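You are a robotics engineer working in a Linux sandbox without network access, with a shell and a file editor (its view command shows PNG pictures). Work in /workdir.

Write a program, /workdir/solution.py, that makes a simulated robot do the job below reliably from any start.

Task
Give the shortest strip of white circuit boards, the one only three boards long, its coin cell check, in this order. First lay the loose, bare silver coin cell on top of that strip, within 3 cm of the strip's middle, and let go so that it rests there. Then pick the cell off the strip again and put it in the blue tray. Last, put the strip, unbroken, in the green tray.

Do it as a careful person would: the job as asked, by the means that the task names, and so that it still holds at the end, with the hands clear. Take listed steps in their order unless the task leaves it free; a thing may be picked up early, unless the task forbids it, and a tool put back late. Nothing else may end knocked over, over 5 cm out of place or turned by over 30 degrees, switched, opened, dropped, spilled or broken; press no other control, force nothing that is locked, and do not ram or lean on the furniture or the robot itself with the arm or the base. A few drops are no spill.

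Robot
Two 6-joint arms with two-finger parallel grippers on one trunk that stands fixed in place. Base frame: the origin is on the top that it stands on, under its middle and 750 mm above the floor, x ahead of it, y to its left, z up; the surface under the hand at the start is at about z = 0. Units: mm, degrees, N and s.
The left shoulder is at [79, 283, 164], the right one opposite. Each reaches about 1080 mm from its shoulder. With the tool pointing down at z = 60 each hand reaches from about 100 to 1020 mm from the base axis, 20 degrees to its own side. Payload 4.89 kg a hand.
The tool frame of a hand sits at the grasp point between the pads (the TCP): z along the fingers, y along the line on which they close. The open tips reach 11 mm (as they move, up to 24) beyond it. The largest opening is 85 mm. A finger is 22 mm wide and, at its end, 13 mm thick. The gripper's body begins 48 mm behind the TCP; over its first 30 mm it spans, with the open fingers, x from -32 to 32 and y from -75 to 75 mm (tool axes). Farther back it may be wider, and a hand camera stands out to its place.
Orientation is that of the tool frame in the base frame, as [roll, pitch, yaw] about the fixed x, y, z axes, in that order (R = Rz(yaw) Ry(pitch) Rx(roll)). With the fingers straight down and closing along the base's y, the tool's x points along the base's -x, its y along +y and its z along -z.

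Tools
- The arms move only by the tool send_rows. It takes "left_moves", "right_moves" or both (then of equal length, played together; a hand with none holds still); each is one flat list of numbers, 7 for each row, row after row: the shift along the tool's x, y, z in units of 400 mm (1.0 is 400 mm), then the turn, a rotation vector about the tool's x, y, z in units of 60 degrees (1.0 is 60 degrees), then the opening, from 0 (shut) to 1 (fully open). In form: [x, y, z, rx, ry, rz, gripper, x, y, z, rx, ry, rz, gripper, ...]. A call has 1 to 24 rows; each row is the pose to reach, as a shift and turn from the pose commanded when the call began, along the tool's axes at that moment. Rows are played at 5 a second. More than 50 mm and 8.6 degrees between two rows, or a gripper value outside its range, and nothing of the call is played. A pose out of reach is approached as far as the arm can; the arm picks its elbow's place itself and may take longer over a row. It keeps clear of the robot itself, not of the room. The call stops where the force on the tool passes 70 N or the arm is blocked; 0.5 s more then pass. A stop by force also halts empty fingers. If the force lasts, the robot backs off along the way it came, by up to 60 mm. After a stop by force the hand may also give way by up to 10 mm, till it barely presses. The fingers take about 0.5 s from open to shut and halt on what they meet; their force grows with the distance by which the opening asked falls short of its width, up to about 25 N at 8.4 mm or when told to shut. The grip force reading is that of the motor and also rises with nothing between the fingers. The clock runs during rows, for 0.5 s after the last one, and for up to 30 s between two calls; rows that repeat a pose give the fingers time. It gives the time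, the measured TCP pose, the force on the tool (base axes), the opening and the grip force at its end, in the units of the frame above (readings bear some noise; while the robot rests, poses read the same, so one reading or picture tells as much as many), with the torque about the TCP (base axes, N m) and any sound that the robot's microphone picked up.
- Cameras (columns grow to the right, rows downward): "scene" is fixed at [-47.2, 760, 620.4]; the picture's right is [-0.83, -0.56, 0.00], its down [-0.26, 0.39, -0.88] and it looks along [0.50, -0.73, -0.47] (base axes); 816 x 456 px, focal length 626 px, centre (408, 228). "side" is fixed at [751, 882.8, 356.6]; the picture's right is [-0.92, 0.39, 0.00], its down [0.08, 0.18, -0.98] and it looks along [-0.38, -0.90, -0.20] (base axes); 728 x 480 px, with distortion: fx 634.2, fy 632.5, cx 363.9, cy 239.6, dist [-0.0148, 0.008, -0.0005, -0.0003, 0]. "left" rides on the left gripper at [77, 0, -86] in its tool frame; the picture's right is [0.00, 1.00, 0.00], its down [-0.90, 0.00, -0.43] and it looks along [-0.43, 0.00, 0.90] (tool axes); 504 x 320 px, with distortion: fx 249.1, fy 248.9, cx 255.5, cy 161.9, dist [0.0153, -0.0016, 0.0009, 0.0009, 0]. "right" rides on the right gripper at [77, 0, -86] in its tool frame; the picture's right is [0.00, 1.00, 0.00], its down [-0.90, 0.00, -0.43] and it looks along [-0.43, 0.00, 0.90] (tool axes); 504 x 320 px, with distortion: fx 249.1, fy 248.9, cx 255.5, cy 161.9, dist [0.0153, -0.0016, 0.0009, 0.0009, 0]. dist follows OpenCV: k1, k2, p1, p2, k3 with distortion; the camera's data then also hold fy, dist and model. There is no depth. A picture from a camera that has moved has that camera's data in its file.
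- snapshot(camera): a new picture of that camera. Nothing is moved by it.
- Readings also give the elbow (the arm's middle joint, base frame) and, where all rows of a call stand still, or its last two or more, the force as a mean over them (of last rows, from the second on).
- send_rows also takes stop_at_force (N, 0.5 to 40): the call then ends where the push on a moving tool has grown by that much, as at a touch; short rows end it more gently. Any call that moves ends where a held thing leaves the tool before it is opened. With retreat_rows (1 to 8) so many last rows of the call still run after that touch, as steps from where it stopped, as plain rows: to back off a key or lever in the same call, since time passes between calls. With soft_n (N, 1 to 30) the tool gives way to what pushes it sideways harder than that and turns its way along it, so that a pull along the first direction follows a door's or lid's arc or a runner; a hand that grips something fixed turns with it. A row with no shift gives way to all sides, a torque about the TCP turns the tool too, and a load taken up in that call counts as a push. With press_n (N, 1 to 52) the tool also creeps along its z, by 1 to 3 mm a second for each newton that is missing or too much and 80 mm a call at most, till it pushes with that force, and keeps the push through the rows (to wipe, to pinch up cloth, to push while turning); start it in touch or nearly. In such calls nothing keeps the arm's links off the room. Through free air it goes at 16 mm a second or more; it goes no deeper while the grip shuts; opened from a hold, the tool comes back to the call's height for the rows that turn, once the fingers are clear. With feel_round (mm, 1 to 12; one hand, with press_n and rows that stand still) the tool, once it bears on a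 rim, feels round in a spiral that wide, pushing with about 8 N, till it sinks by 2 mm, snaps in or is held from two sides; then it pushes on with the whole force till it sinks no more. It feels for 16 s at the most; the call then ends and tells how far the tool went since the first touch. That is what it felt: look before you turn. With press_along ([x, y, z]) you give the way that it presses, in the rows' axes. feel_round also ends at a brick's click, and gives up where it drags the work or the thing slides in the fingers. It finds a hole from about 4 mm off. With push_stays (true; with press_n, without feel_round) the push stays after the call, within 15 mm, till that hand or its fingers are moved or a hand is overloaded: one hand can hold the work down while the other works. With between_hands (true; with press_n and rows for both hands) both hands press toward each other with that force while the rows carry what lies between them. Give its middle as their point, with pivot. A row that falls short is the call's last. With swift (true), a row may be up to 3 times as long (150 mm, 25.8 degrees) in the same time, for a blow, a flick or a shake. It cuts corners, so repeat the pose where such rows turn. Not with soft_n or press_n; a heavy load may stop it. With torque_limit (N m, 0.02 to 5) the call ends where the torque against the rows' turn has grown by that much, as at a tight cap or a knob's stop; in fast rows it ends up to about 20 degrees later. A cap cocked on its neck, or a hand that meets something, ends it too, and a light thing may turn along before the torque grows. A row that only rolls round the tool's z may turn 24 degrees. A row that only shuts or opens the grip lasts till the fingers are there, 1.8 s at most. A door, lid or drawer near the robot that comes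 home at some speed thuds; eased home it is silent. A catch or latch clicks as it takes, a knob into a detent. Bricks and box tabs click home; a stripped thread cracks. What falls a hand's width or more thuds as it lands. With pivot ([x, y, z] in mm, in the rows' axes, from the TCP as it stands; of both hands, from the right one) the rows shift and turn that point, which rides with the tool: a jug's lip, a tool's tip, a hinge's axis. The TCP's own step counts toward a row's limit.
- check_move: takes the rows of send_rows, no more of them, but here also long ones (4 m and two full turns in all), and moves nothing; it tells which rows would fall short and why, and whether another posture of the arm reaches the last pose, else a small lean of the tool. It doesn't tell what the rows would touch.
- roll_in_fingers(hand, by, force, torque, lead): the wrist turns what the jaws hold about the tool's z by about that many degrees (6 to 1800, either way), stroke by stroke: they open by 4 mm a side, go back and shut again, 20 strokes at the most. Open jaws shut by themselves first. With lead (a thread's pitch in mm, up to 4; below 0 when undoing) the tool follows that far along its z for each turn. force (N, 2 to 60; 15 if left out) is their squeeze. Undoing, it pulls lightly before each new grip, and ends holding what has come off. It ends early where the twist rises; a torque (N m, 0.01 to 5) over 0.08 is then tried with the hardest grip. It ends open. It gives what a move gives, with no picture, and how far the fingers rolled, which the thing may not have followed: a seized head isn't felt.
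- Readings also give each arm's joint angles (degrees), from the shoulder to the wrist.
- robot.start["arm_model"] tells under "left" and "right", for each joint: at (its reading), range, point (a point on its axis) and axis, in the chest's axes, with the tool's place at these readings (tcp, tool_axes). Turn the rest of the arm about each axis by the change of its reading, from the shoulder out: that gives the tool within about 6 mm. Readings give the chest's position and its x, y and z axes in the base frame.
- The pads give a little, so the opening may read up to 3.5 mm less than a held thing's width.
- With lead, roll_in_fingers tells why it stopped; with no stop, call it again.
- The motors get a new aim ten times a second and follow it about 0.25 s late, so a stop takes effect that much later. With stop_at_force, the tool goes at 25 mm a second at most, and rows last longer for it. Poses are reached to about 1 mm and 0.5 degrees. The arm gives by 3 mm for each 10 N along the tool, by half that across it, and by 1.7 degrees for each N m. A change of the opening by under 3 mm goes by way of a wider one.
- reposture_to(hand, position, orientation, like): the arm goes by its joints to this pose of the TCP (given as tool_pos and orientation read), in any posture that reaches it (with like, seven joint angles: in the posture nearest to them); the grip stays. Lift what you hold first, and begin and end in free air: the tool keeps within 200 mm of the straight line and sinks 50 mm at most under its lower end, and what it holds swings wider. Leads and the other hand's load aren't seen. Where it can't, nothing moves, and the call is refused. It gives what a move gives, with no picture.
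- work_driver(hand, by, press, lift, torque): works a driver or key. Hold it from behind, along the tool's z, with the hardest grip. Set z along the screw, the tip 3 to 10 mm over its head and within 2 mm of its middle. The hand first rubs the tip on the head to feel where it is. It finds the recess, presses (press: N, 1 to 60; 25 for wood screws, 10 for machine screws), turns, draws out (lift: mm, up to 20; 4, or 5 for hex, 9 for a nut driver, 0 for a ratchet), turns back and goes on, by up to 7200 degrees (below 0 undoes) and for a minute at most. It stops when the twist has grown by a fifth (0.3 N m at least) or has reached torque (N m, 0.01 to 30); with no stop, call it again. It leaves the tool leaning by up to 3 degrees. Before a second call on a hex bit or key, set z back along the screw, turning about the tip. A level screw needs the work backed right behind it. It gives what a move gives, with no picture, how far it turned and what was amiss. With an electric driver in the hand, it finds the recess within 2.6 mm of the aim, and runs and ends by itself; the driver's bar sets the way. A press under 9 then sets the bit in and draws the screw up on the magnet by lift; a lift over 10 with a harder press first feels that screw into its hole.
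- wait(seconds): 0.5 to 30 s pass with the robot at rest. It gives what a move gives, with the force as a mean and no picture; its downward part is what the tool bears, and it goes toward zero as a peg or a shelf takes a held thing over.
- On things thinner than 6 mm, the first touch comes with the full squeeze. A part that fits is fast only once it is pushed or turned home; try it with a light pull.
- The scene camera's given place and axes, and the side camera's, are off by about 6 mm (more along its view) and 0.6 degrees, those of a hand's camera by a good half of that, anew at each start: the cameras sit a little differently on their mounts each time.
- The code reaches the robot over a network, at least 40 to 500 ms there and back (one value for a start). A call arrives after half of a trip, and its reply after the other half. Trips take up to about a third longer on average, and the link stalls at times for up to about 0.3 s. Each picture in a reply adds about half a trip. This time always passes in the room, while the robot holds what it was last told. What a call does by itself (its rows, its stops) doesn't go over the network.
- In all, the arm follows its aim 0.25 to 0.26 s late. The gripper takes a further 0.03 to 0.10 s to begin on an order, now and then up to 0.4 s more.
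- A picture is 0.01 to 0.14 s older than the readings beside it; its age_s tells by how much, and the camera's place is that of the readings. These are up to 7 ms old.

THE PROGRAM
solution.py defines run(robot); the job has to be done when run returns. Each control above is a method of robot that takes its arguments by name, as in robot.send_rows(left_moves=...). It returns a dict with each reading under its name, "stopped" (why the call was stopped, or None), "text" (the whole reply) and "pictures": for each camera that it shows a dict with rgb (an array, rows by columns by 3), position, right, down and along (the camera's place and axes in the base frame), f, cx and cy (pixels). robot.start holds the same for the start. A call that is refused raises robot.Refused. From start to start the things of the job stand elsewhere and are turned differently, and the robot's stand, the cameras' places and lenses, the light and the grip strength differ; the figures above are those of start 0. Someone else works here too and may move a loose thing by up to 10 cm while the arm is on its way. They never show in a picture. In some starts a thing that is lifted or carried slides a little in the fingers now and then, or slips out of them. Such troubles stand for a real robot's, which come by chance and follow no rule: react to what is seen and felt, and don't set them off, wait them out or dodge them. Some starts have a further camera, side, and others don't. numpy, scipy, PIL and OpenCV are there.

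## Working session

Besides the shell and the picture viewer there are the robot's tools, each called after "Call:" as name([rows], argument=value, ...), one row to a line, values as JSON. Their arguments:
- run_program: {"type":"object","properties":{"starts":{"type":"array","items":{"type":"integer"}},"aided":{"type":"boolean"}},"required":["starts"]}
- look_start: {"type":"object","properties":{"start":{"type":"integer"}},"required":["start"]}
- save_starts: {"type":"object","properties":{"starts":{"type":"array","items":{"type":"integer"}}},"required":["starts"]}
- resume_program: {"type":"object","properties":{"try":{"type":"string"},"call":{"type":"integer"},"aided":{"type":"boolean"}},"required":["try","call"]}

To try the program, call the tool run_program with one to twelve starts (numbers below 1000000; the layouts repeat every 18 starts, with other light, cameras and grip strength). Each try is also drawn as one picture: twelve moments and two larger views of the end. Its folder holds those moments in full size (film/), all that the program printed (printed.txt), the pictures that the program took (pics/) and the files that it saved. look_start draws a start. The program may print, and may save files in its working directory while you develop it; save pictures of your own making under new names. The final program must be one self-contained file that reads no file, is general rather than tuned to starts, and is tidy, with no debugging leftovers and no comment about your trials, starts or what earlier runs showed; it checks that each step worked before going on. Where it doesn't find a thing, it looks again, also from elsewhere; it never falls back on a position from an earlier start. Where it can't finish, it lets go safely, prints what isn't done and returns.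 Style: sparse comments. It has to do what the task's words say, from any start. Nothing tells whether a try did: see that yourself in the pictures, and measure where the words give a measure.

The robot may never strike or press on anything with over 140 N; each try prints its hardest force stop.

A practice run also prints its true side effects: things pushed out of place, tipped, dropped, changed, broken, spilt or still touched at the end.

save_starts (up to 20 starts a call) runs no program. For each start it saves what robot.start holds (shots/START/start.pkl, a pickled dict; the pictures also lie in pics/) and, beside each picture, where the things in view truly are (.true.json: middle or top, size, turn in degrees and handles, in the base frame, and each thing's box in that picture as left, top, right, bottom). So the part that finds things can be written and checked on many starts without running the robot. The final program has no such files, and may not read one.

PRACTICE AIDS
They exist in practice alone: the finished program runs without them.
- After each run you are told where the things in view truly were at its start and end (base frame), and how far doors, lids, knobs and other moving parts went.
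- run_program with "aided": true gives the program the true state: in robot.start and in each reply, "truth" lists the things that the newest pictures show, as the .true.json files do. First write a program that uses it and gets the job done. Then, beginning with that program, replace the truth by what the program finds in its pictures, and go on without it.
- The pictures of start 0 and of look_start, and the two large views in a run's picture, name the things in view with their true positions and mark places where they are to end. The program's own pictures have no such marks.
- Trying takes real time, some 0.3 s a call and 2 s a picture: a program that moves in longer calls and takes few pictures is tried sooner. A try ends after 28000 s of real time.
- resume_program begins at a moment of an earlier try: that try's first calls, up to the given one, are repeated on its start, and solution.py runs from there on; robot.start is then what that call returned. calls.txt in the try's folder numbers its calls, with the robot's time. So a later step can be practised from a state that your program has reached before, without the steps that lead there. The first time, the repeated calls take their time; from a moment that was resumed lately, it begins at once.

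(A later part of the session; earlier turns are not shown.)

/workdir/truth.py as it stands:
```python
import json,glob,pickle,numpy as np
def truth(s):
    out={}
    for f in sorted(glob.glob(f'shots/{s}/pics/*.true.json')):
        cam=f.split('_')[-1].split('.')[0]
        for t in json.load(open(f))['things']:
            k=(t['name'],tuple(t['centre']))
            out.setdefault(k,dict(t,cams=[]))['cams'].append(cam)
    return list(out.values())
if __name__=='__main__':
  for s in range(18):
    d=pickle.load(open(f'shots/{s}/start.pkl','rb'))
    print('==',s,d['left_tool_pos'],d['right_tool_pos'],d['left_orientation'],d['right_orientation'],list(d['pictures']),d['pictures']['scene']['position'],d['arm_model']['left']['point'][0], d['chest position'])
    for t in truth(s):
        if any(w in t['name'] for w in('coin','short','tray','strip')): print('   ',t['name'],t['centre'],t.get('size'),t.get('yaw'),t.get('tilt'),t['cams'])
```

View /workdir/v/sc0.png

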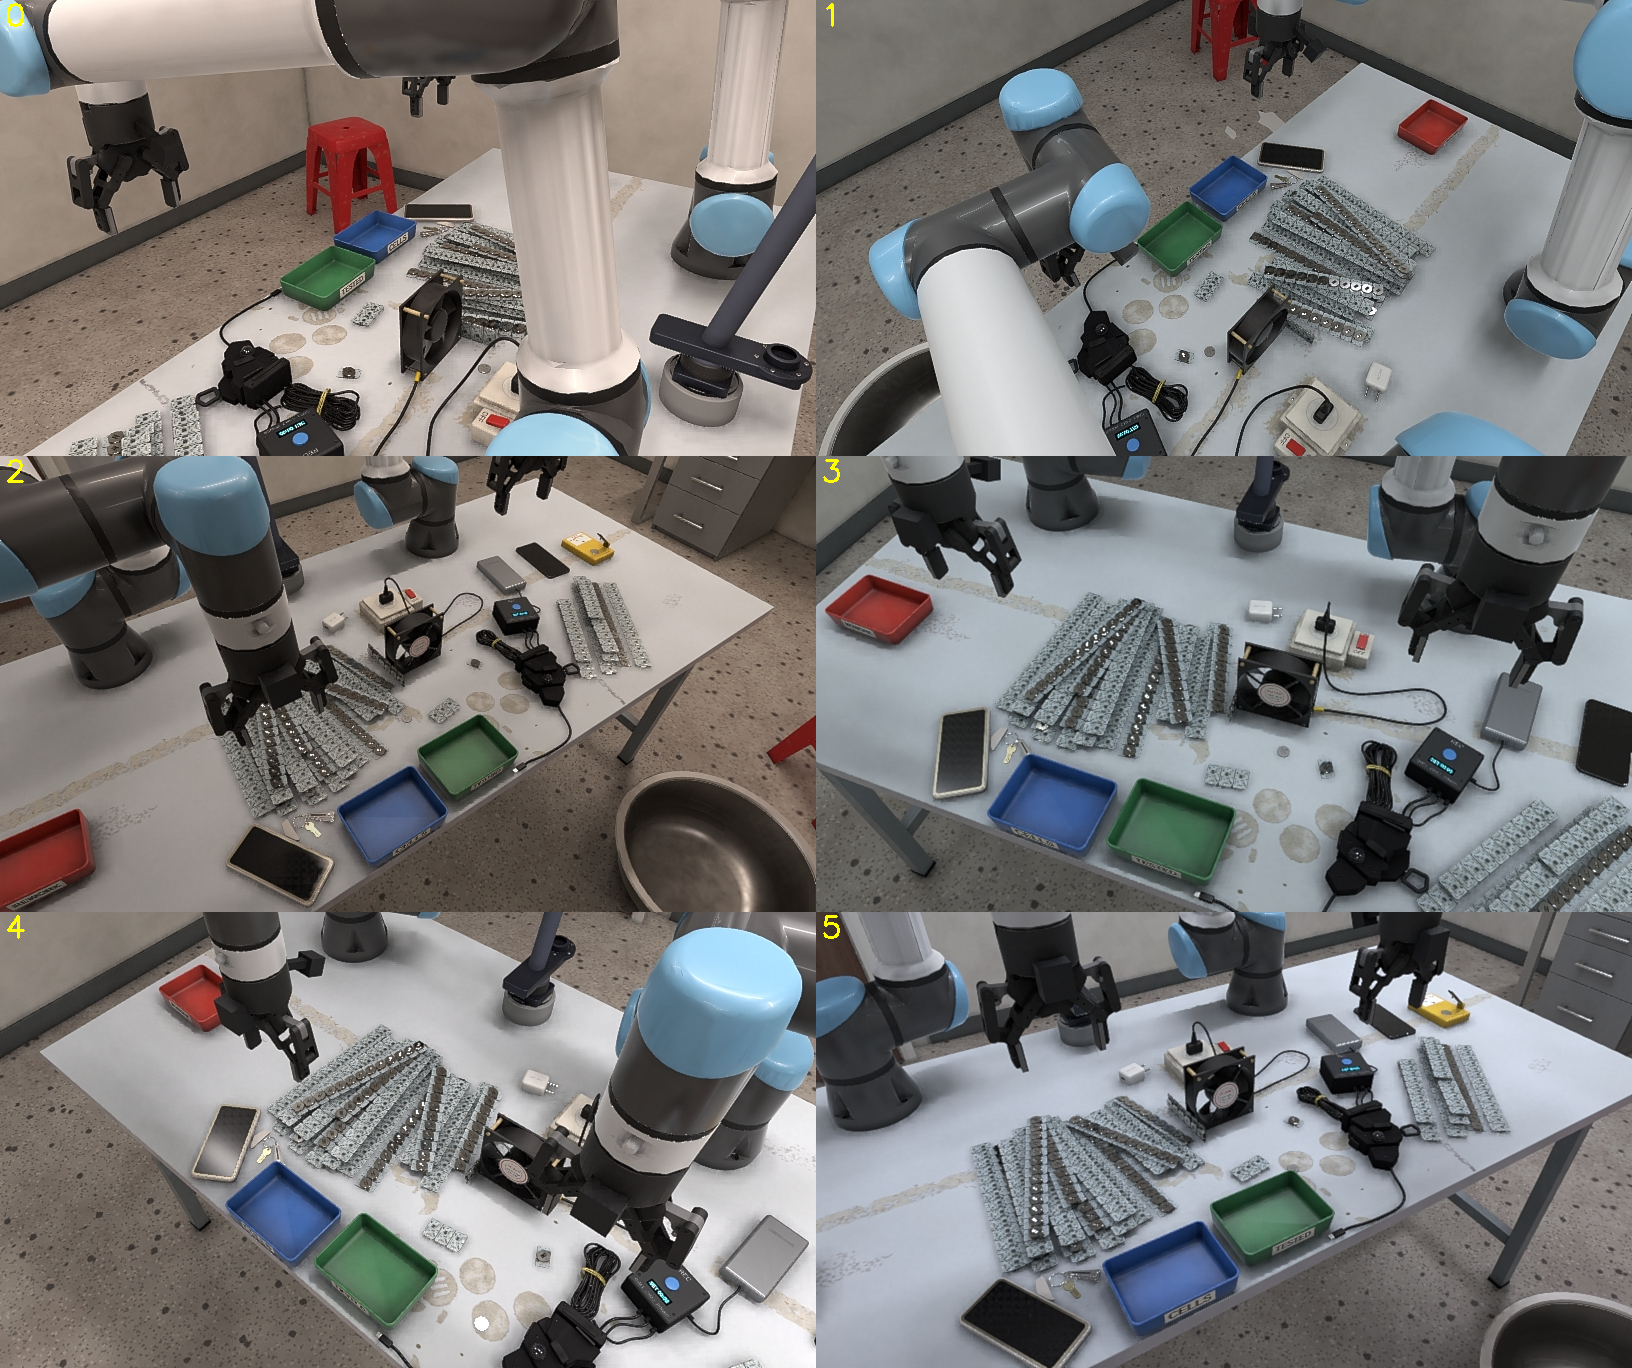

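View /workdir/v/sc1.png

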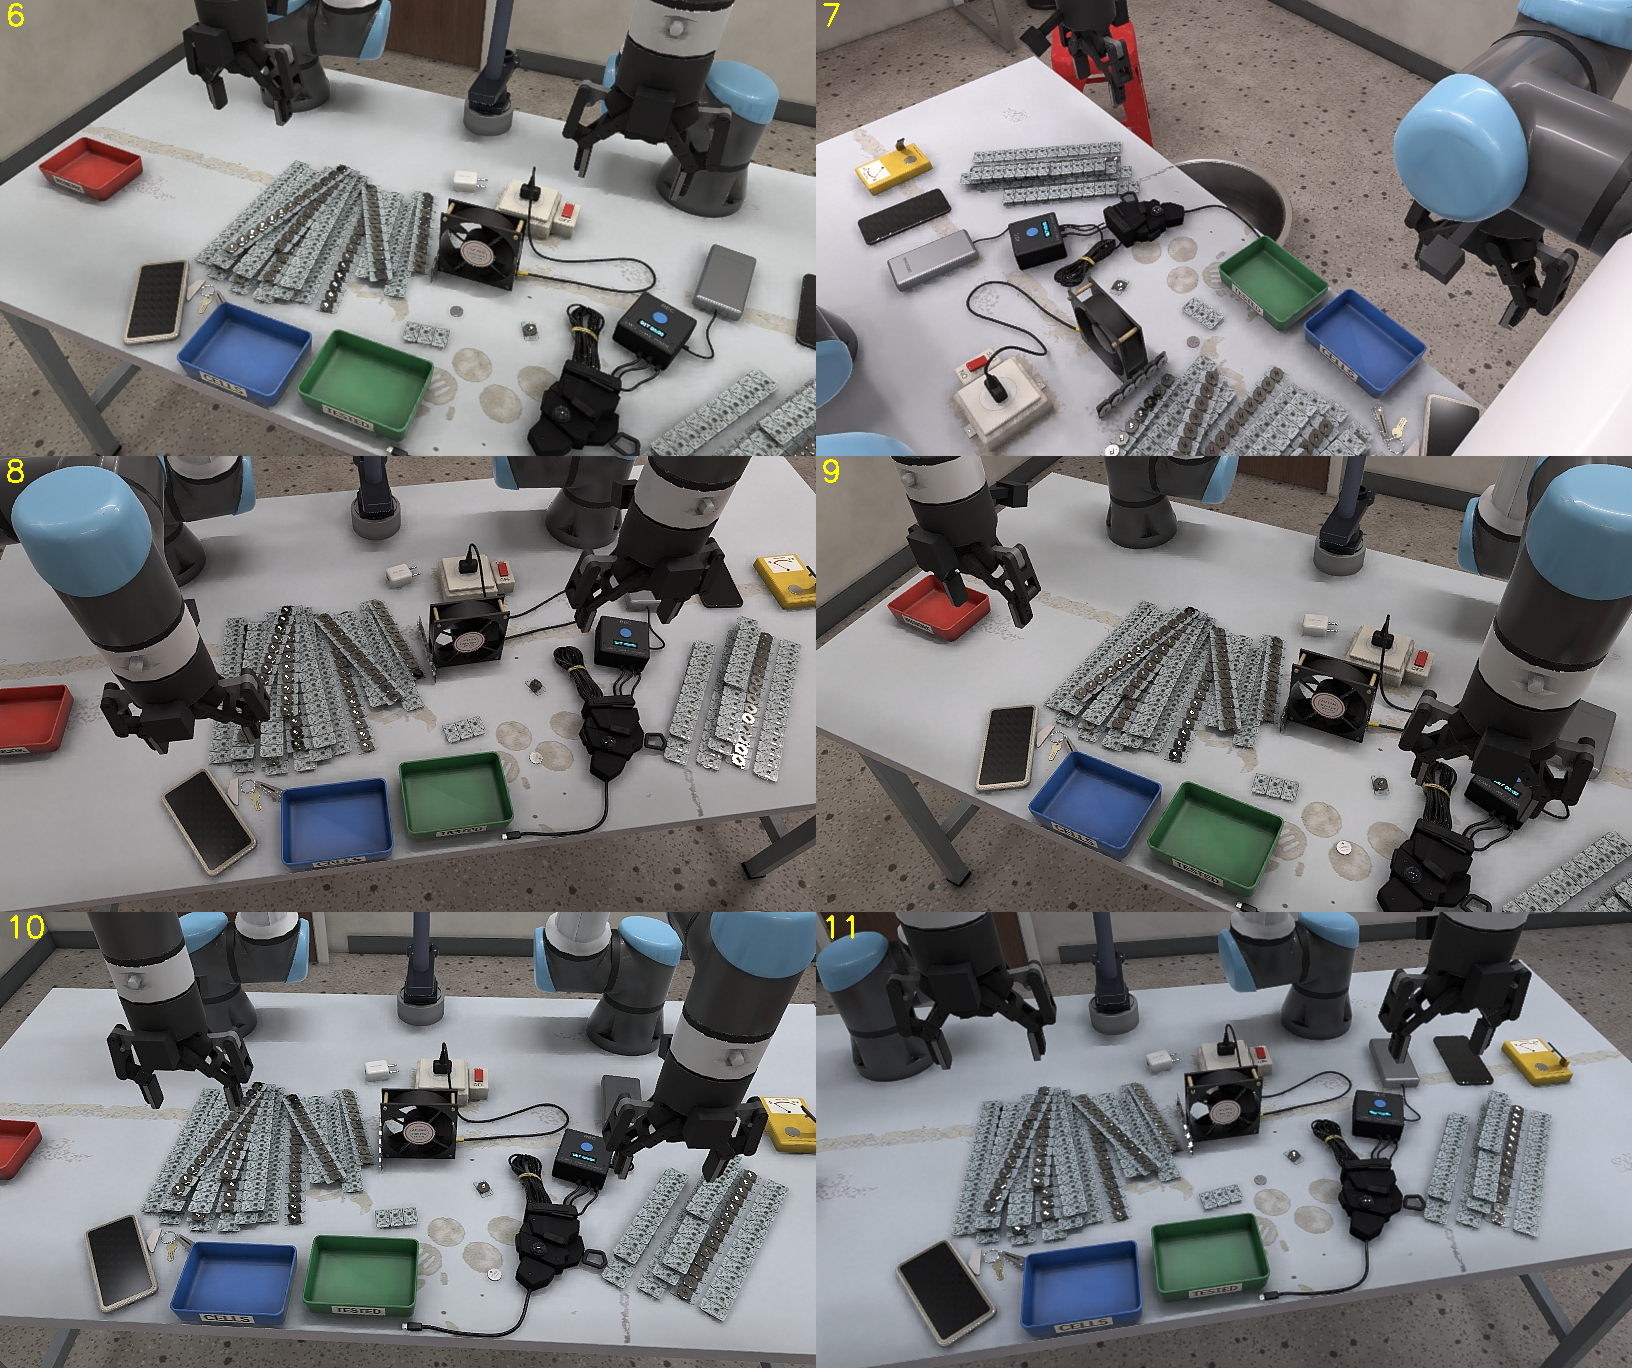

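View /workdir/v/sc2.png

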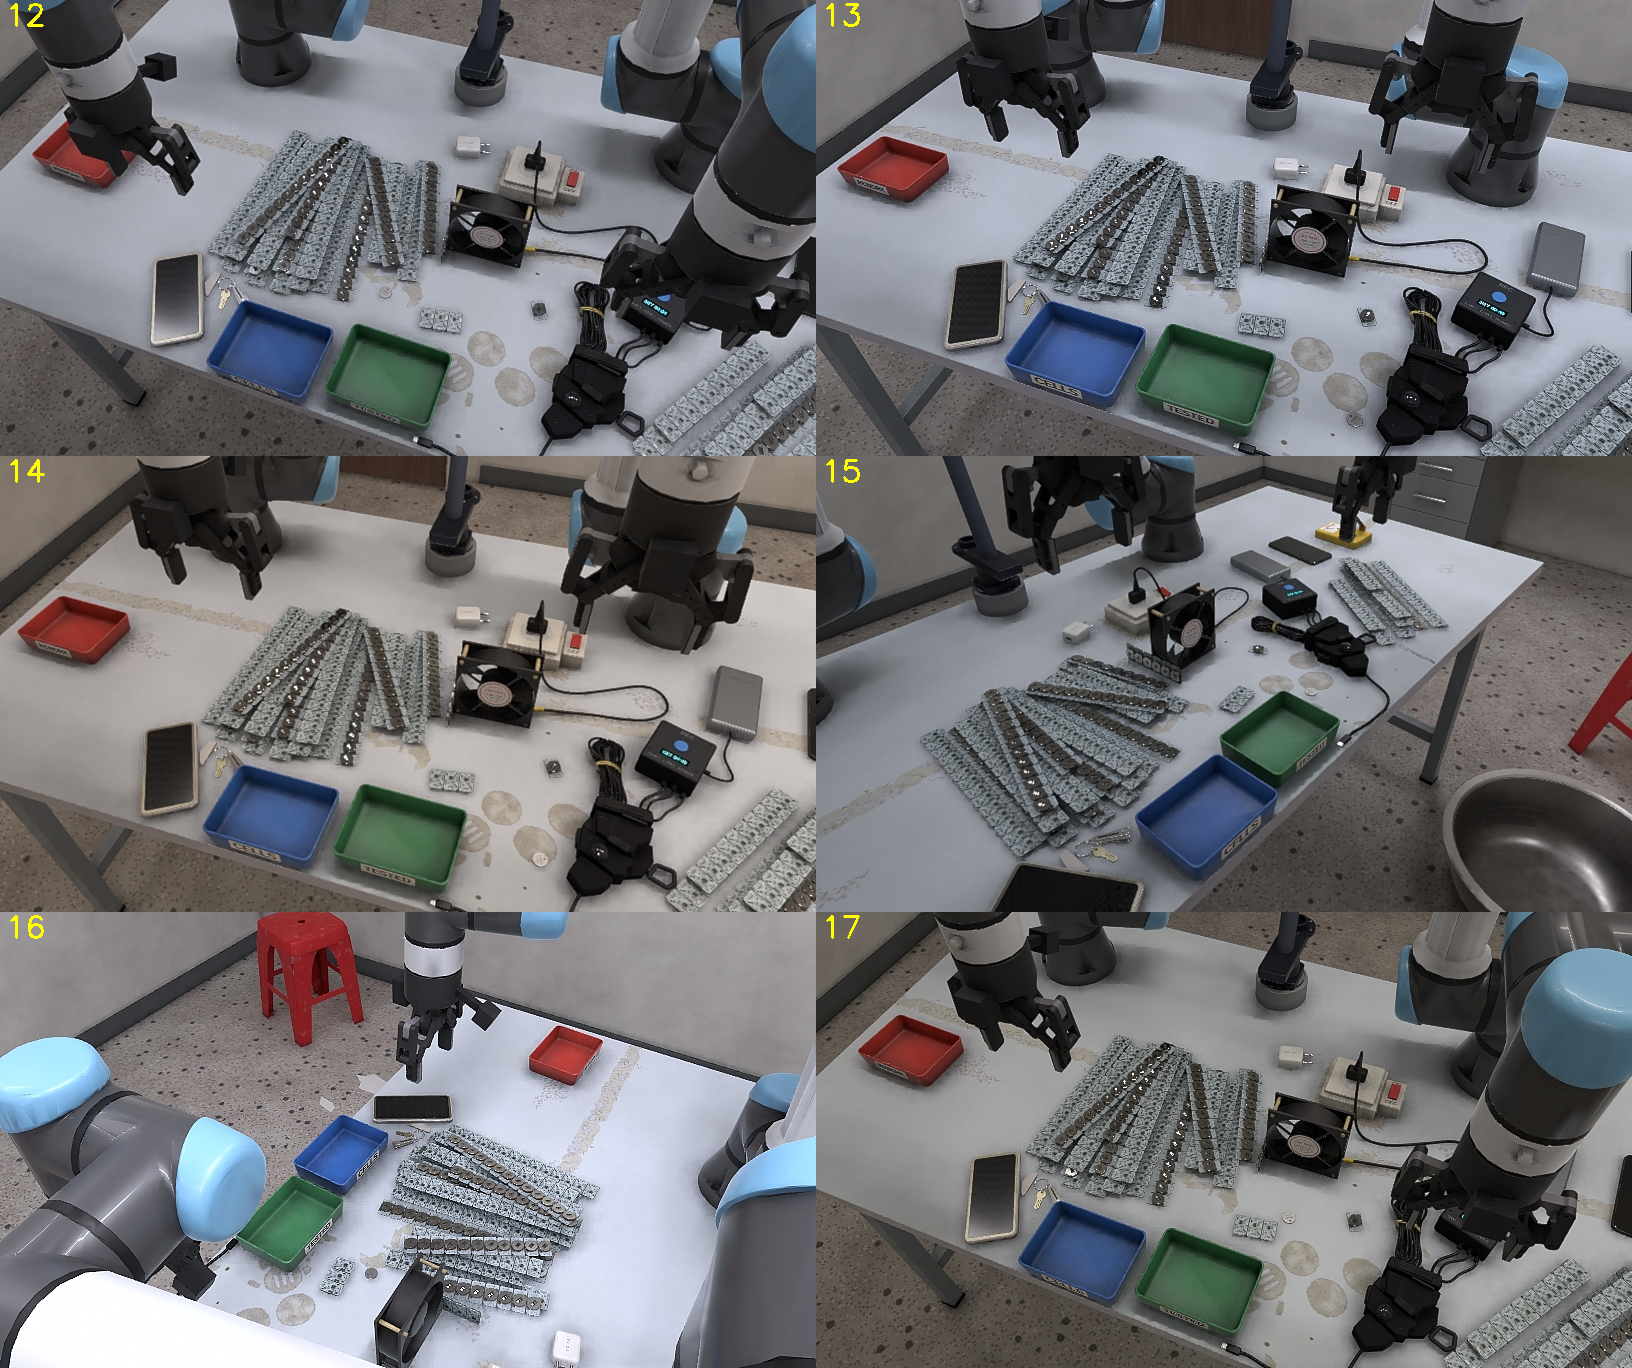

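```bash
cd /workdir; python3 -c "
from truth import *
allt={}
for s in range(18):
    T=truth(s)
    st=[t for t in T if 'shortest' in t['name']][0]['centre']
    off=np.array([st[0]-510,st[1]-87,0])
    for t in T:
        c=tuple((np.array(t['centre'])-off).round())
        if t['name']=='coin cell': print(s,off,c)
        else: allt.setdefault((t['name'],c),t)
for (n,c),t in sorted(allt.items()): print(n,[int(x) for x in c],t.get('size'),t.get('yaw'),t.get('tilt'),t.get('foot_top_z'))
"; python3 -c "
import pickle
for s in range(18):
    d=pickle.load(open(f'/workdir/shots/{s}/start.pkl','rb'))
    p=d['pictures']['left']; print(s,p['rgb'].shape,p['f'],p.get('fy'),p['cx'],p['cy'],p.get('dist'),p.get('model'), p['position']-d['left_tool_pos'],p['along'], d['pictures']['scene']['rgb'].shape,d['pictures']['scene']['f'], d['pictures']['side']['position'])
"
```

```text
0 [0. 0. 0.] (np.float64(279.0), np.float64(102.0), np.float64(2.0))
1 [  50. -100.    0.] (np.float64(416.0), np.float64(183.0), np.float64(2.0))
2 [50.  0.  0.] (np.float64(484.0), np.float64(16.0), np.float64(2.0))
3 [50. 50.  0.] (np.float64(437.0), np.float64(152.0), np.float64(2.0))
4 [  0. 100.   0.] (np.float64(585.0), np.float64(210.0), np.float64(2.0))
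5 [50.  0.  0.] (np.float64(544.0), np.float64(148.0), np.float64(2.0))
6 [50.  0.  0.] (np.float64(451.0), np.float64(112.0), np.float64(2.0))
7 [50.  0.  0.] (np.float64(465.0), np.float64(57.0), np.float64(2.0))
8 [0. 0. 0.] (np.float64(574.0), np.float64(187.0), np.float64(2.0))
9 [50.  0.  0.] (np.float64(560.0), np.float64(204.0), np.float64(2.0))
10 [  50. -100.    0.] (np.float64(603.0), np.float64(232.0), np.float64(2.0))
11 [ 0. 50.  0.] (np.float64(485.0), np.float64(155.0), np.float64(2.0))
12 [0. 0. 0.] (np.float64(493.0), np.float64(-8.0), np.float64(2.0))
13 [ 0. 50.  0.] (np.float64(608.0), np.float64(235.0), np.float64(2.0))
14 [ 0. 50.  0.] (np.float64(593.0), np.float64(226.0), np.float64(2.0))
15 [50.  0.  0.] (np.float64(585.0), np.float64(184.0), np.float64(2.0))
16 [50.  0.  0.] (np.float64(469.0), np.float64(55.0), np.float64(2.0))
17 [ 0. 50.  0.] (np.float64(474.0), np.float64(128.0), np.float64(2.0))
bundled lead [431, 294, 11] [66.0, 122.0, 22.0] 90.0 0 [0.0, 22.0]
camera lead [464, 353, 11] None None None None
camera lead [464, 354, 11] None None None None
camera lead [466, 365, 12] None None None None
camera lead [473, 369, 3] None None None None
camera lead [495, 296, 3] None None None None
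camera lead [495, 297, 3] None None None None
camera lead [680, 220, 3] None None None None
camera lead plug [689, 120, 3] [27.0, 11.0, 6.0] 90.0 0 [0.0, 6.0]
camera rig [564, 327, 22] [132.0, 129.0, 44.0] 90.0 0 [0.0, 44.0]
clipper lever [575, -215, 7] None None None None
door key [585, -238, 1] None None None None
door key [586, -237, 1] None None None None
key bunch [562, -249, 2] [23.0, 23.0, 3.0] 90.0 0 [0.0, 3.0]
key bunch [563, -249, 2] [23.0, 23.0, 3.0] 90.0 0 [0.0, 3.0]
mobile phone [609, -304, 5] [78.0, 158.0, 10.0] 122.0 0 [0.0, 10.0]
nail clipper [574, -216, 3] None None None None
parts tray [625, 50, 18] [150.0, 110.0, 35.0] 90.0 0 [0.0, 35.0]
parts tray [645, -120, 18] [150.0, 110.0, 35.0] 90.0 0 [0.0, 35.0]
plastic pry pick [569, -271, 2] [18.0, 44.0, 4.0] 90.0 0 [0.0, 4.0]
record button [385, 383, 42] None None None None
recorder box [389, 382, 21] [82.0, 82.0, 42.0] 70.0 0 [0.0, 42.0]
shortest circuit board strip [510, 87, 3] [34.0, 63.0, 6.0] 9.0 180 [0.0, 6.0]
small circuit board [443, 221, 3] [34.0, 21.0, 6.0] -155.0 0 [0.0, 6.0]
strip of 10 circuit boards [487, 474, 9] [34.0, 210.0, 6.0] -125.0 180 [6.0, 12.0]
strip of 11 circuit boards [345, -182, 23] [34.0, 231.0, 6.0] 87.0 1 [18.0, 28.0]
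strip of 12 circuit boards [505, 462, 3] [34.0, 252.0, 6.0] -123.0 180 [0.0, 6.0]
strip of 13 circuit boards [366, -218, 27] [34.0, 273.0, 6.0] 74.0 4 [19.0, 36.0]
strip of 13 circuit boards [385, -257, 9] [34.0, 273.0, 6.0] 88.0 0 [6.0, 12.0]
strip of 13 circuit boards [387, -246, 15] [34.0, 273.0, 6.0] -94.0 177 [11.0, 19.0]
strip of 14 circuit boards [371, -181, 12] [34.0, 294.0, 6.0] 94.0 3 [8.0, 16.0]
strip of 14 circuit boards [373, -151, 17] [34.0, 294.0, 6.0] -82.0 179 [12.0, 22.0]
strip of 14 circuit boards [379, -210, 16] [34.0, 294.0, 6.0] -91.0 176 [11.0, 20.0]
strip of 14 circuit boards [390, -215, 9] [34.0, 294.0, 6.0] 91.0 0 [6.0, 12.0]
strip of 14 circuit boards [393, -250, 3] [34.0, 294.0, 6.0] -92.0 180 [0.0, 6.0]
strip of 15 circuit boards [381, -148, 9] [34.0, 315.0, 6.0] -87.0 178 [5.0, 13.0]
strip of 15 circuit boards [392, -208, 3] [34.0, 315.0, 6.0] -89.0 180 [0.0, 6.0]
strip of 15 circuit boards [392, -171, 4] [34.0, 315.0, 6.0] -87.0 176 [-1.0, 8.0]
0 (320, 504, 3) 249.1 248.9 255.5 161.9 [ 0.0153 -0.0016  0.0009  0.0009  0.    ] radial [-77.   -0.1  87.8] [ 0.4302 -0.0011 -0.9027] (456, 816, 3) 626.4 [751.  882.8 356.6]
1 (320, 504, 3) 249.1 248.9 255.5 161.9 [ 0.0153 -0.0016  0.0009  0.0009  0.    ] radial [-76.7   0.2  87.7] [ 4.303e-01  1.000e-04 -9.027e-01] (456, 816, 3) 494.7 [ 523.5 -869.8  384.6]
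2 (320, 504, 3) 249.1 248.9 255.5 161.9 [ 0.0153 -0.0016  0.0009  0.0009  0.    ] radial [-76.8   0.2  87.7] [ 4.310e-01 -4.000e-04 -9.023e-01] (456, 816, 3) 474.1 [981.6 654.7 322.1]
3 (320, 504, 3) 249.1 248.9 255.5 161.9 [ 0.0153 -0.0016  0.0009  0.0009  0.    ] radial [-76.8  -0.3  87.5] [ 4.295e-01 -5.000e-04 -9.031e-01] (456, 816, 3) 626.4 [247.5 830.1 463.2]
4 (320, 504, 3) 249.1 248.9 255.5 161.9 [ 0.0153 -0.0016  0.0009  0.0009  0.    ] radial [-76.8   0.3  87.7] [ 4.319e-01 -4.000e-04 -9.020e-01] (456, 816, 3) 602.7 [544.5 900.9 428.2]
5 (320, 504, 3) 249.1 248.9 255.5 161.9 [ 0.0153 -0.0016  0.0009  0.0009  0.    ] radial [-76.9   0.   87.6] [ 4.285e-01  5.000e-04 -9.036e-01] (456, 816, 3) 559.0 [ 161.6 -604.4  477.3]
6 (320, 504, 3) 249.1 248.9 255.5 161.9 [ 0.0153 -0.0016  0.0009  0.0009  0.    ] radial [-76.5  -0.1  87.8] [ 4.315e-01 -3.000e-04 -9.021e-01] (456, 816, 3) 626.4 [  49.  -587.6  447. ]
7 (320, 504, 3) 249.1 248.9 255.5 161.9 [ 0.0153 -0.0016  0.0009  0.0009  0.    ] radial [-76.9  -0.3  87.1] [ 0.4308  0.002  -0.9025] (456, 816, 3) 626.4 [1267.6  185.2  435.2]
8 (320, 504, 3) 249.1 248.9 255.5 161.9 [ 0.0153 -0.0016  0.0009  0.0009  0.    ] radial [-77.    0.   87.3] [ 0.4311  0.0016 -0.9023] (456, 816, 3) 577.9 [ 90.3 623.7 430.2]
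9 (320, 504, 3) 249.1 248.9 255.5 161.9 [ 0.0153 -0.0016  0.0009  0.0009  0.    ] radial [-77.2   0.2  87.6] [ 0.4289 -0.0016 -0.9034] (456, 816, 3) 626.4 [255.  760.8 326.5]
10 (320, 504, 3) 249.1 248.9 255.5 161.9 [ 0.0153 -0.0016  0.0009  0.0009  0.    ] radial [-76.6   0.2  87.3] [ 0.4295 -0.0014 -0.9031] (456, 816, 3) 626.4 [ 973.1 -653.6  474. ]
11 (320, 504, 3) 249.1 248.9 255.5 161.9 [ 0.0153 -0.0016  0.0009  0.0009  0.    ] radial [-76.9   0.4  87.3] [ 0.4309 -0.0011 -0.9025] (456, 816, 3) 593.0 [  77.  -583.3  376. ]
12 (320, 504, 3) 249.1 248.9 255.5 161.9 [ 0.0153 -0.0016  0.0009  0.0009  0.    ] radial [-77.    0.4  88. ] [ 0.4304 -0.0011 -0.9026] (456, 816, 3) 626.4 [122.4 708.2 453.9]
13 (320, 504, 3) 249.1 248.9 255.5 161.9 [ 0.0153 -0.0016  0.0009  0.0009  0.    ] radial [-76.9   0.3  87.7] [ 4.297e-01  2.000e-04 -9.030e-01] (456, 816, 3) 626.4 [1494.1 -240.1  598.7]
14 (320, 504, 3) 249.1 248.9 255.5 161.9 [ 0.0153 -0.0016  0.0009  0.0009  0.    ] radial [-76.9   0.3  87.5] [ 4.298e-01 -1.000e-04 -9.029e-01] (456, 816, 3) 626.4 [ 706.7 -612.   495.1]
15 (320, 504, 3) 249.1 248.9 255.5 161.9 [ 0.0153 -0.0016  0.0009  0.0009  0.    ] radial [-76.6  -0.2  87.5] [ 4.315e-01  1.000e-04 -9.021e-01] (456, 816, 3) 561.9 [1612.2   88.1  568.5]
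16 (320, 504, 3) 249.1 248.9 255.5 161.9 [ 0.0153 -0.0016  0.0009  0.0009  0.    ] radial [-76.7   0.1  87.6] [ 4.308e-01 -6.000e-04 -9.025e-01] (456, 816, 3) 626.4 [1189.3  435.6  493. ]
17 (320, 504, 3) 249.1 248.9 255.5 161.9 [ 0.0153 -0.0016  0.0009  0.0009  0.    ] radial [-76.8   0.1  87.2] [ 0.4312  0.0013 -0.9022] (456, 816, 3) 626.4 [ 775.6 -610.2  429.7]
```

Call:
look_start(start=6)

```text
time_s: 0.0
left_tool_pos: [523.7, 288.0, 325.3]
left_orientation: [-180.0, 0.0, 180.0]
left_contact_force: [-0.5, -0.5, 0.3]
left_ft_torque: [-0.02, 0.03, -0.01]
left_grip_width: 85.1
left_gripper_force: 0.2
left_joint angles: [-0.3, -3.8, 0.0, 96.8, 93.0, 90.0, -0.3]
left_elbow: [32.3, 412.7, 590.3]
right_tool_pos: [536.4, -164.6, 302.5]
right_orientation: [180.0, 0.0, -180.0]
right_contact_force: [-0.1, -1.3, 0.0]
right_ft_torque: [-0.01, 0.0, 0.05]
right_grip_width: 85.1
right_gripper_force: 0.1
right_joint angles: [13.9, 4.6, 0.0, 91.7, 96.3, 90.0, 13.9]
right_elbow: [92.9, -404.8, 588.4]
chest position: [0.1, -0.2, 163.9]
chest axes: [[1.0, 0.0, 0.0], [0.0, 1.0, 0.0], [0.0, 0.0, 1.0]]
pictures: runs/002_start6/pics/000_scene.png, runs/002_start6/pics/000_right.png, runs/002_start6/pics/000_left.png, runs/002_start6/pics/000_side.png
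```

```bash
cd /workdir; cat > lib0.py <<'E'
import numpy as np, cv2, pickle
from scipy.spatial.transform import Rotation as Rot

def down(yaw, lean=0.0):
    return Rot.from_euler('z', yaw, degrees=True) * Rot.from_euler('y', lean, degrees=True) * Rot.from_matrix(np.diag([-1., 1., -1.]))

class Arm:
    def __init__(s, robot, name):
        s.robot, s.name = robot, name
        s.grip = 1.0
        s.take(robot.start)
    def take(s, r):
        s.r = r
        s.p = np.array(r[s.name + '_tool_pos'], float)
        s.R = Rot.from_euler('xyz', r[s.name + '_orientation'], degrees=True)
        s.w = r[s.name + '_grip_width']; s.f = np.array(r[s.name + '_contact_force'])
    def go(s, p=None, R=None, grip=None, step=45., hold=0, **kw):
        p = s.p if p is None else np.array(p, float); R = s.R if R is None else R
        if grip is not None: s.grip = grip
        while True:
            d = s.R.inv().apply(p - s.p); rv = (s.R.inv() * R).as_rotvec(degrees=True)
            n = max(1, int(np.ceil(max(np.linalg.norm(d) / step, np.linalg.norm(rv) / 8.))))
            m = min(n, 24 - hold)
            rows = []
            for i in list(range(1, m + 1)) + [m] * hold:
                rows += list(d * i / n / 400) + list(rv * i / n / 60) + [s.grip]
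            r = s.robot.send_rows(**{s.name + '_moves': [float(x) for x in rows]}, **kw)
            s.take(r)
            if m == n or r['stopped']: return r
    def shift(s, d, n=1, grip=None, hold=0, **kw):
        if grip is not None: s.grip = grip
        d = s.R.inv().apply(np.array(d, float)); rows = []
        for i in list(range(1, n + 1)) + [n] * hold:
            rows += list(d * i / n / 400) + [0, 0, 0, s.grip]
        r = s.robot.send_rows(**{s.name + '_moves': [float(x) for x in rows]}, **kw)
        s.take(r); return r
    def show(s, tag=''):
        print(tag, s.r['time_s'], s.p, s.R.as_euler('xyz', degrees=True).round(1), 'w', s.w, 'gf', s.r[s.name + '_gripper_force'], 'F', s.f, s.r['stopped'], list(s.r.get('pictures', {})))
E
cat lib0.py > solution.py; cat >> solution.py <<'E'

def run(robot):
    T = robot.start['truth']
    print(T if not isinstance(T, list) else len(T))
    L = Arm(robot, 'left'); Rr = Arm(robot, 'right')
    log = []
    def snap(tag):
        r = robot.snapshot(camera='left'); log.append((tag, r))
    r = Rr.go([450, -450, 320]); print(r['text']); Rr.show()
    for p, yaw, lean in [([520, 120, 320], 0, 0), ([520, 120, 320], 0, 25), ([430, 200, 300], 0, 25), ([430, 0, 300], 0, 25), ([520, 150, 220], 0, 0), ([520, 150, 220], 90, 0), ([520, 150, 220], 160, 0), ([540, 120, 160], 160, 0), ([540, 120, 80], 160, 0)]:
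        r = L.go(p, down(yaw, lean)); L.show(); log.append(('go', r))
        snap('s')
    print(r['text'])
    pickle.dump(log, open('log.pkl', 'wb'))
E
```

```text
(no output)
```

Call:
run_program(starts=[6], aided=true)

```text
start 6: the program ran to its end; ended at 23 s after 19 calls; force stops 0; side effects: none; picture: runs/003_start6/film.png
truly, at the start (base frame, mm): coin cell middle [501.0, 112.0, 2.0], turned 46.0 degrees; shortest circuit board strip middle [560.0, 87.0, 3.0], turned 9.0 degrees; parts tray middle [695.0, -120.0, 18.0], turned 90.0 degrees; parts tray middle [675.0, 50.0, 18.0], turned 90.0 degrees; strip of 13 circuit boards middle [416.0, -218.0, 27.0], turned 74.0 degrees; strip of 14 circuit boards middle [423.0, -151.0, 17.0], turned -82.0 degrees; strip of 14 circuit boards middle [429.0, -210.0, 16.0], turned -91.0 degrees; record button middle [435.0, 383.0, 42.0], slid to -0.0 (shut 0.0, open 2.0); strip of 15 circuit boards middle [431.0, -148.0, 9.0], turned -87.0 degrees; strip of 15 circuit boards middle [442.0, -171.0, 4.0], turned -87.0 degrees; clipper lever middle [625.0, -215.0, 7.0], turned to -0.0 degrees (shut 0.0, open 35.0); strip of 13 circuit boards middle [437.0, -246.0, 15.0], turned -94.0 degrees; strip of 14 circuit boards middle [440.0, -215.0, 9.0], turned 91.0 degrees; strip of 14 circuit boards middle [421.0, -181.0, 12.0], turned 94.0 degrees; strip of 11 circuit boards middle [395.0, -182.0, 23.0], turned 87.0 degrees; strip of 15 circuit boards middle [442.0, -208.0, 3.0], turned -89.0 degrees
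truly, at the end (base frame, mm): coin cell middle [501.0, 112.0, 2.0], turned 46.0 degrees; shortest circuit board strip middle [560.0, 87.0, 3.0], turned 9.0 degrees; parts tray middle [695.0, -120.0, 18.0], turned 90.0 degrees; parts tray middle [675.0, 50.0, 18.0], turned 90.0 degrees; fume fan middle [413.0, 115.0, 60.0], turned 92.0 degrees; fan rotor middle [412.0, 115.0, 60.0], turned to 0.0 degrees (shut 0.0, open 360.0); small circuit board middle [493.0, 221.0, 3.0], turned -155.0 degrees; strip of 6 circuit boards middle [402.0, 50.0, 17.0], turned -86.0 degrees; bundled lead middle [481.0, 294.0, 11.0], turned 90.0 degrees; camera lead middle [545.0, 296.0, 3.0]; camera rig middle [614.0, 327.0, 22.0], turned 90.0 degrees; strip of 12 circuit boards middle [390.0, -11.0, 3.0], turned -77.0 degrees; camera lead middle [514.0, 353.0, 11.0]; camera lead plug middle [739.0, 120.0, 3.0], turned 90.0 degrees; strip of 9 circuit boards middle [364.0, 4.0, 8.0], turned 107.0 degrees; fan cord middle [330.0, 249.0, 24.0]
truly, parts that move: record button slides from 0 (shut) to 2 (open) mm: -0 at the start, -0 to -0 on the way, -0 at the end; clipper lever turns from 0 (shut) to 35 (open) degrees: -0 at the start, -0 to -0 on the way, -0 at the end; fan rotor turns from 0 (shut) to 360 (open) degrees: 0 at the start, 0 to 0 on the way, 0 at the end; socket switch turns from -11 (shut) to 11 (open) degrees: -11 at the start, -11 to -11 on the way, -11 at the end
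ntact_force: [0.4, -0.5, 0.8]
left_ft_torque: [-0.01, -0.01, 0.02]
left_grip_width: 85.1
left_gripper_force: 0.0
left_joint angles: [-0.2, -3.8, 0.0, 96.9, 93.1, 90.0, -0.2]
left_elbow: [32.3, 412.7, 590.3]
right_tool_pos: [450.7, -452.3, 320.7]
right_orientation: [179.7, 0.2, -180.0]
right_contact_force: [-0.3, 0.1, -0.3]
right_ft_torque: [-0.01, -0.03, -0.03]
right_grip_width: 85.1
right_gripper_force: 0.0
right_joint angles: [-24.9, -17.0, 0.0, 108.1, 91.2, 89.6, -25.0]
right_elbow: [-49.2, -364.6, 570.3]
right joints allow a turn about the tool's z of: [200.0, -150.0]
chest position: [0.1, -0.2, 163.9]
chest axes: [[1.0, 0.0, 0.0], [0.0, 1.0, 0.0], [0.0, 0.0, 1.0]]
 2.1 [ 450.7 -452.3  320.7] [ 179.7    0.2 -180. ] w 85.1 gf 0.0 F [-0.3  0.1 -0.3] None []
 3.9 [517.8 117.8 320.7] [179.9   0.  180. ] w 85.1 gf 0.1 F [1.3 0.2 1. ] None []
 5.9 [521.7 121.7 319.9] [180.  -24.8 180. ] w 85.1 gf 0.0 F [0.1 0.  0.4] None []
 7.9 [429.1 199.5 300.7] [-179.7  -25.1  179.9] w 85.1 gf 0.1 F [-0.9  0.   0. ] None []
 10.2 [432.3   0.8 296.5] [179.9 -25.1 179.9] w 85.1 gf 0.0 F [-0.4 -0.1  1.1] None []
 12.4 [517.8 150.1 222.9] [-179.8   -0.4 -179.9] w 85.1 gf 0.1 F [-0.2 -0.6  0.4] None []
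 15.9 [521.1 149.8 220.1] [-179.5    0.3  -89.9] w 85.1 gf 0.0 F [ 0.5  0.3 -0.7] None []
 18.9 [520.2 151.5 219.2] [ 1.798e+02 -1.000e-01 -2.010e+01] w 85.1 gf 0.1 F [ 0.1 -0.5  1.1] None []
 20.3 [523.  146.7 209. ] [ 1.798e+02  1.000e-01 -2.070e+01] w 85.1 gf 0.1 F [ 0.3 -0.6 -0.2] None []
 21.8 [529.3 140.  166.1] [179.5   0.3 -21.2] w 85.1 gf 0.1 F [ 0.3 -0.6 -1.2] None []
time_s: 21.8
left_tool_pos: [529.3, 140.0, 166.1]
left_orientation: [179.5, 0.3, -21.2]
left_contact_force: [0.3, -0.6, -1.2]
left_ft_torque: [-0.01, 0.04, -0.01]
left_grip_width: 85.1
left_gripper_force: 0.1
left_joint angles: [16.4, 10.7, 0.0, 105.5, 115.8, 89.5, 175.2]
left_elbow: [135.8, 389.8, 580.3]
left hand out of reach, approached as far as the arm can: row 2 (row 2: joint 6 at its end (1 is at the shoulder); short by 45.0 mm and 1.0 degrees)
right_tool_pos: [451.2, -452.1, 320.4]
right_orientation: [-180.0, 0.0, 180.0]
right_contact_force: [0.1, -0.4, 0.3]
right_ft_torque: [0.0, 0.0, 0.03]
right_grip_width: 85.1
right_gripper_force: 0.0
right_joint angles: [-24.7, -16.8, 0.0, 108.1, 91.2, 90.0, -24.7]
right_elbow: [-49.9, -363.6, 572.7]
left joints allow a turn about the tool's z of: [350.0, 0.0]
chest position: [0.1, -0.2, 163.9]
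chest axes: [[1.0, 0.0, 0.0], [0.0, 1.0, 0.0], [0.0, 0.0, 1.0]]
```

```bash
cd /workdir; ls runs/003_start6 runs/003_start6/pics; cat runs/003_start6/calls.txt | head -30; python3 -c "
import pickle,cv2,numpy as np
log=pickle.load(open('runs/003_start6/log.pkl','rb'))
print(log[1][1].keys()); print(log[1][1]['text']); print(log[0][1].keys())
ims=[r['pictures']['left']['rgb'][...,::-1] for t,r in log if t=='s']
cv2.imwrite('v/a.png',np.vstack([np.hstack(ims[i:i+3]) for i in (0,3,6)]))
"
```

```text
runs/003_start6:
calls.txt
film
film.png
log.pkl
pics
printed.txt
solution.py

runs/003_start6/pics:
000_left.json
000_left.png
000_right.json
000_right.png
000_scene.json
000_scene.png
000_side.json
000_side.png
003_left.json
003_left.png
006_left.json
006_left.png
008_left.json
008_left.png
010_left.json
010_left.png
013_left.json
013_left.png
015_left.json
015_left.png
018_left.json
018_left.png
020_left.json
020_left.png
022_left.json
022_left.png
1 2.1 s send_rows
2 3.9 s send_rows
3 4.2 s snapshot
4 5.9 s send_rows
5 6.2 s snapshot
6 7.9 s send_rows
7 8.1 s snapshot
8 10.2 s send_rows
9 10.5 s snapshot
10 12.4 s send_rows
11 12.7 s snapshot
12 15.9 s send_rows
13 16.2 s snapshot
14 18.9 s send_rows
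15 19.1 s snapshot
16 20.3 s send_rows
17 20.5 s snapshot
18 21.8 s send_rows
19 22.1 s snapshot
dict_keys(['stopped', 'text', 'taken', 'truth', 'pictures'])
taken
dict_keys(['stopped', 'text', 'time_s', 'left_tool_pos', 'left_orientation', 'left_contact_force', 'left_ft_torque', 'left_grip_width', 'left_gripper_force', 'left_joint angles', 'left_elbow', 'right_tool_pos', 'right_orientation', 'right_contact_force', 'right_ft_torque', 'right_grip_width', 'right_gripper_force', 'right_joint angles', 'right_elbow', "left joints allow a turn about the tool's z of", 'chest position', 'chest axes', 'truth', 'pictures'])
```

View /workdir/v/a.png

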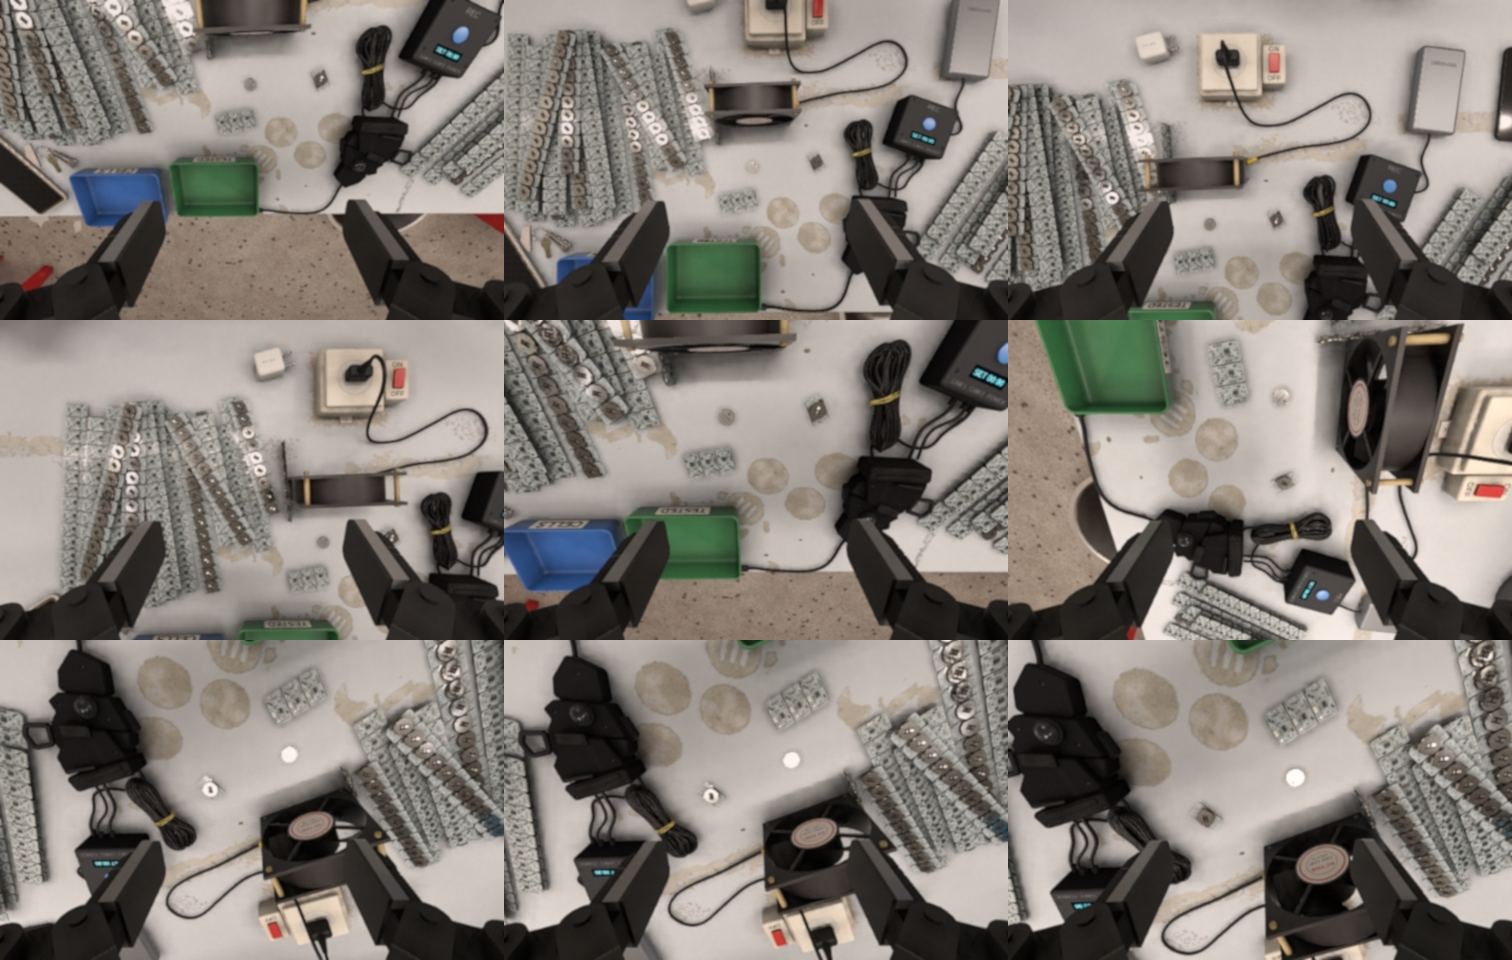

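```bash
cd /workdir; cat lib0.py > solution.py; cat >> solution.py <<'E'

def run(robot):
    L = Arm(robot, 'left'); Rr = Arm(robot, 'right')
    log = []
    def snap(tag):
        r = robot.snapshot(camera='left'); log.append((tag, r))
    def settle():
        L.take(robot.wait(seconds=0.5)); L.show('settled')
    L.go([610, 190, 200], down(0)); L.show(); settle(); settle()
    L.go([610, 190, 45], down(0)); L.show(); settle()
    for g in (1.0, 0.8, 0.6, 0.5, 0.4, 0.3, 0.2, 0.0):
        L.go([610, 190, 32], down(0), grip=g, hold=3); L.show('g %.1f' % g); settle(); snap('g')
        L.shift([0, 0, -26], n=13, stop_at_force=3); L.show('touch'); print(L.r['text'].split('\n')[-1]); settle()
        L.shift([0, 0, 1], hold=2); L.show('up1')
        L.shift([0, 0, 1], hold=2); L.show('up2')
        L.shift([0, 0, 10], hold=1); L.show('up')
    L.go([610, 190, 120], down(0), grip=1.0); settle()
    for z in (120, 80, 50):
        L.go([570, 87, z], down(9), grip=1.0, hold=2); snap('s')
    L.go([560, 100, 120], down(-90)); settle()
    for z in (120, 90, 60):
        L.go([510, 112, z], down(-90), grip=0.5, hold=2); snap('s'); L.show()
    L.go([560, 100, 200], down(-90))
    pickle.dump(log, open('log.pkl', 'wb'))
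E
```

```text
(no output)
```

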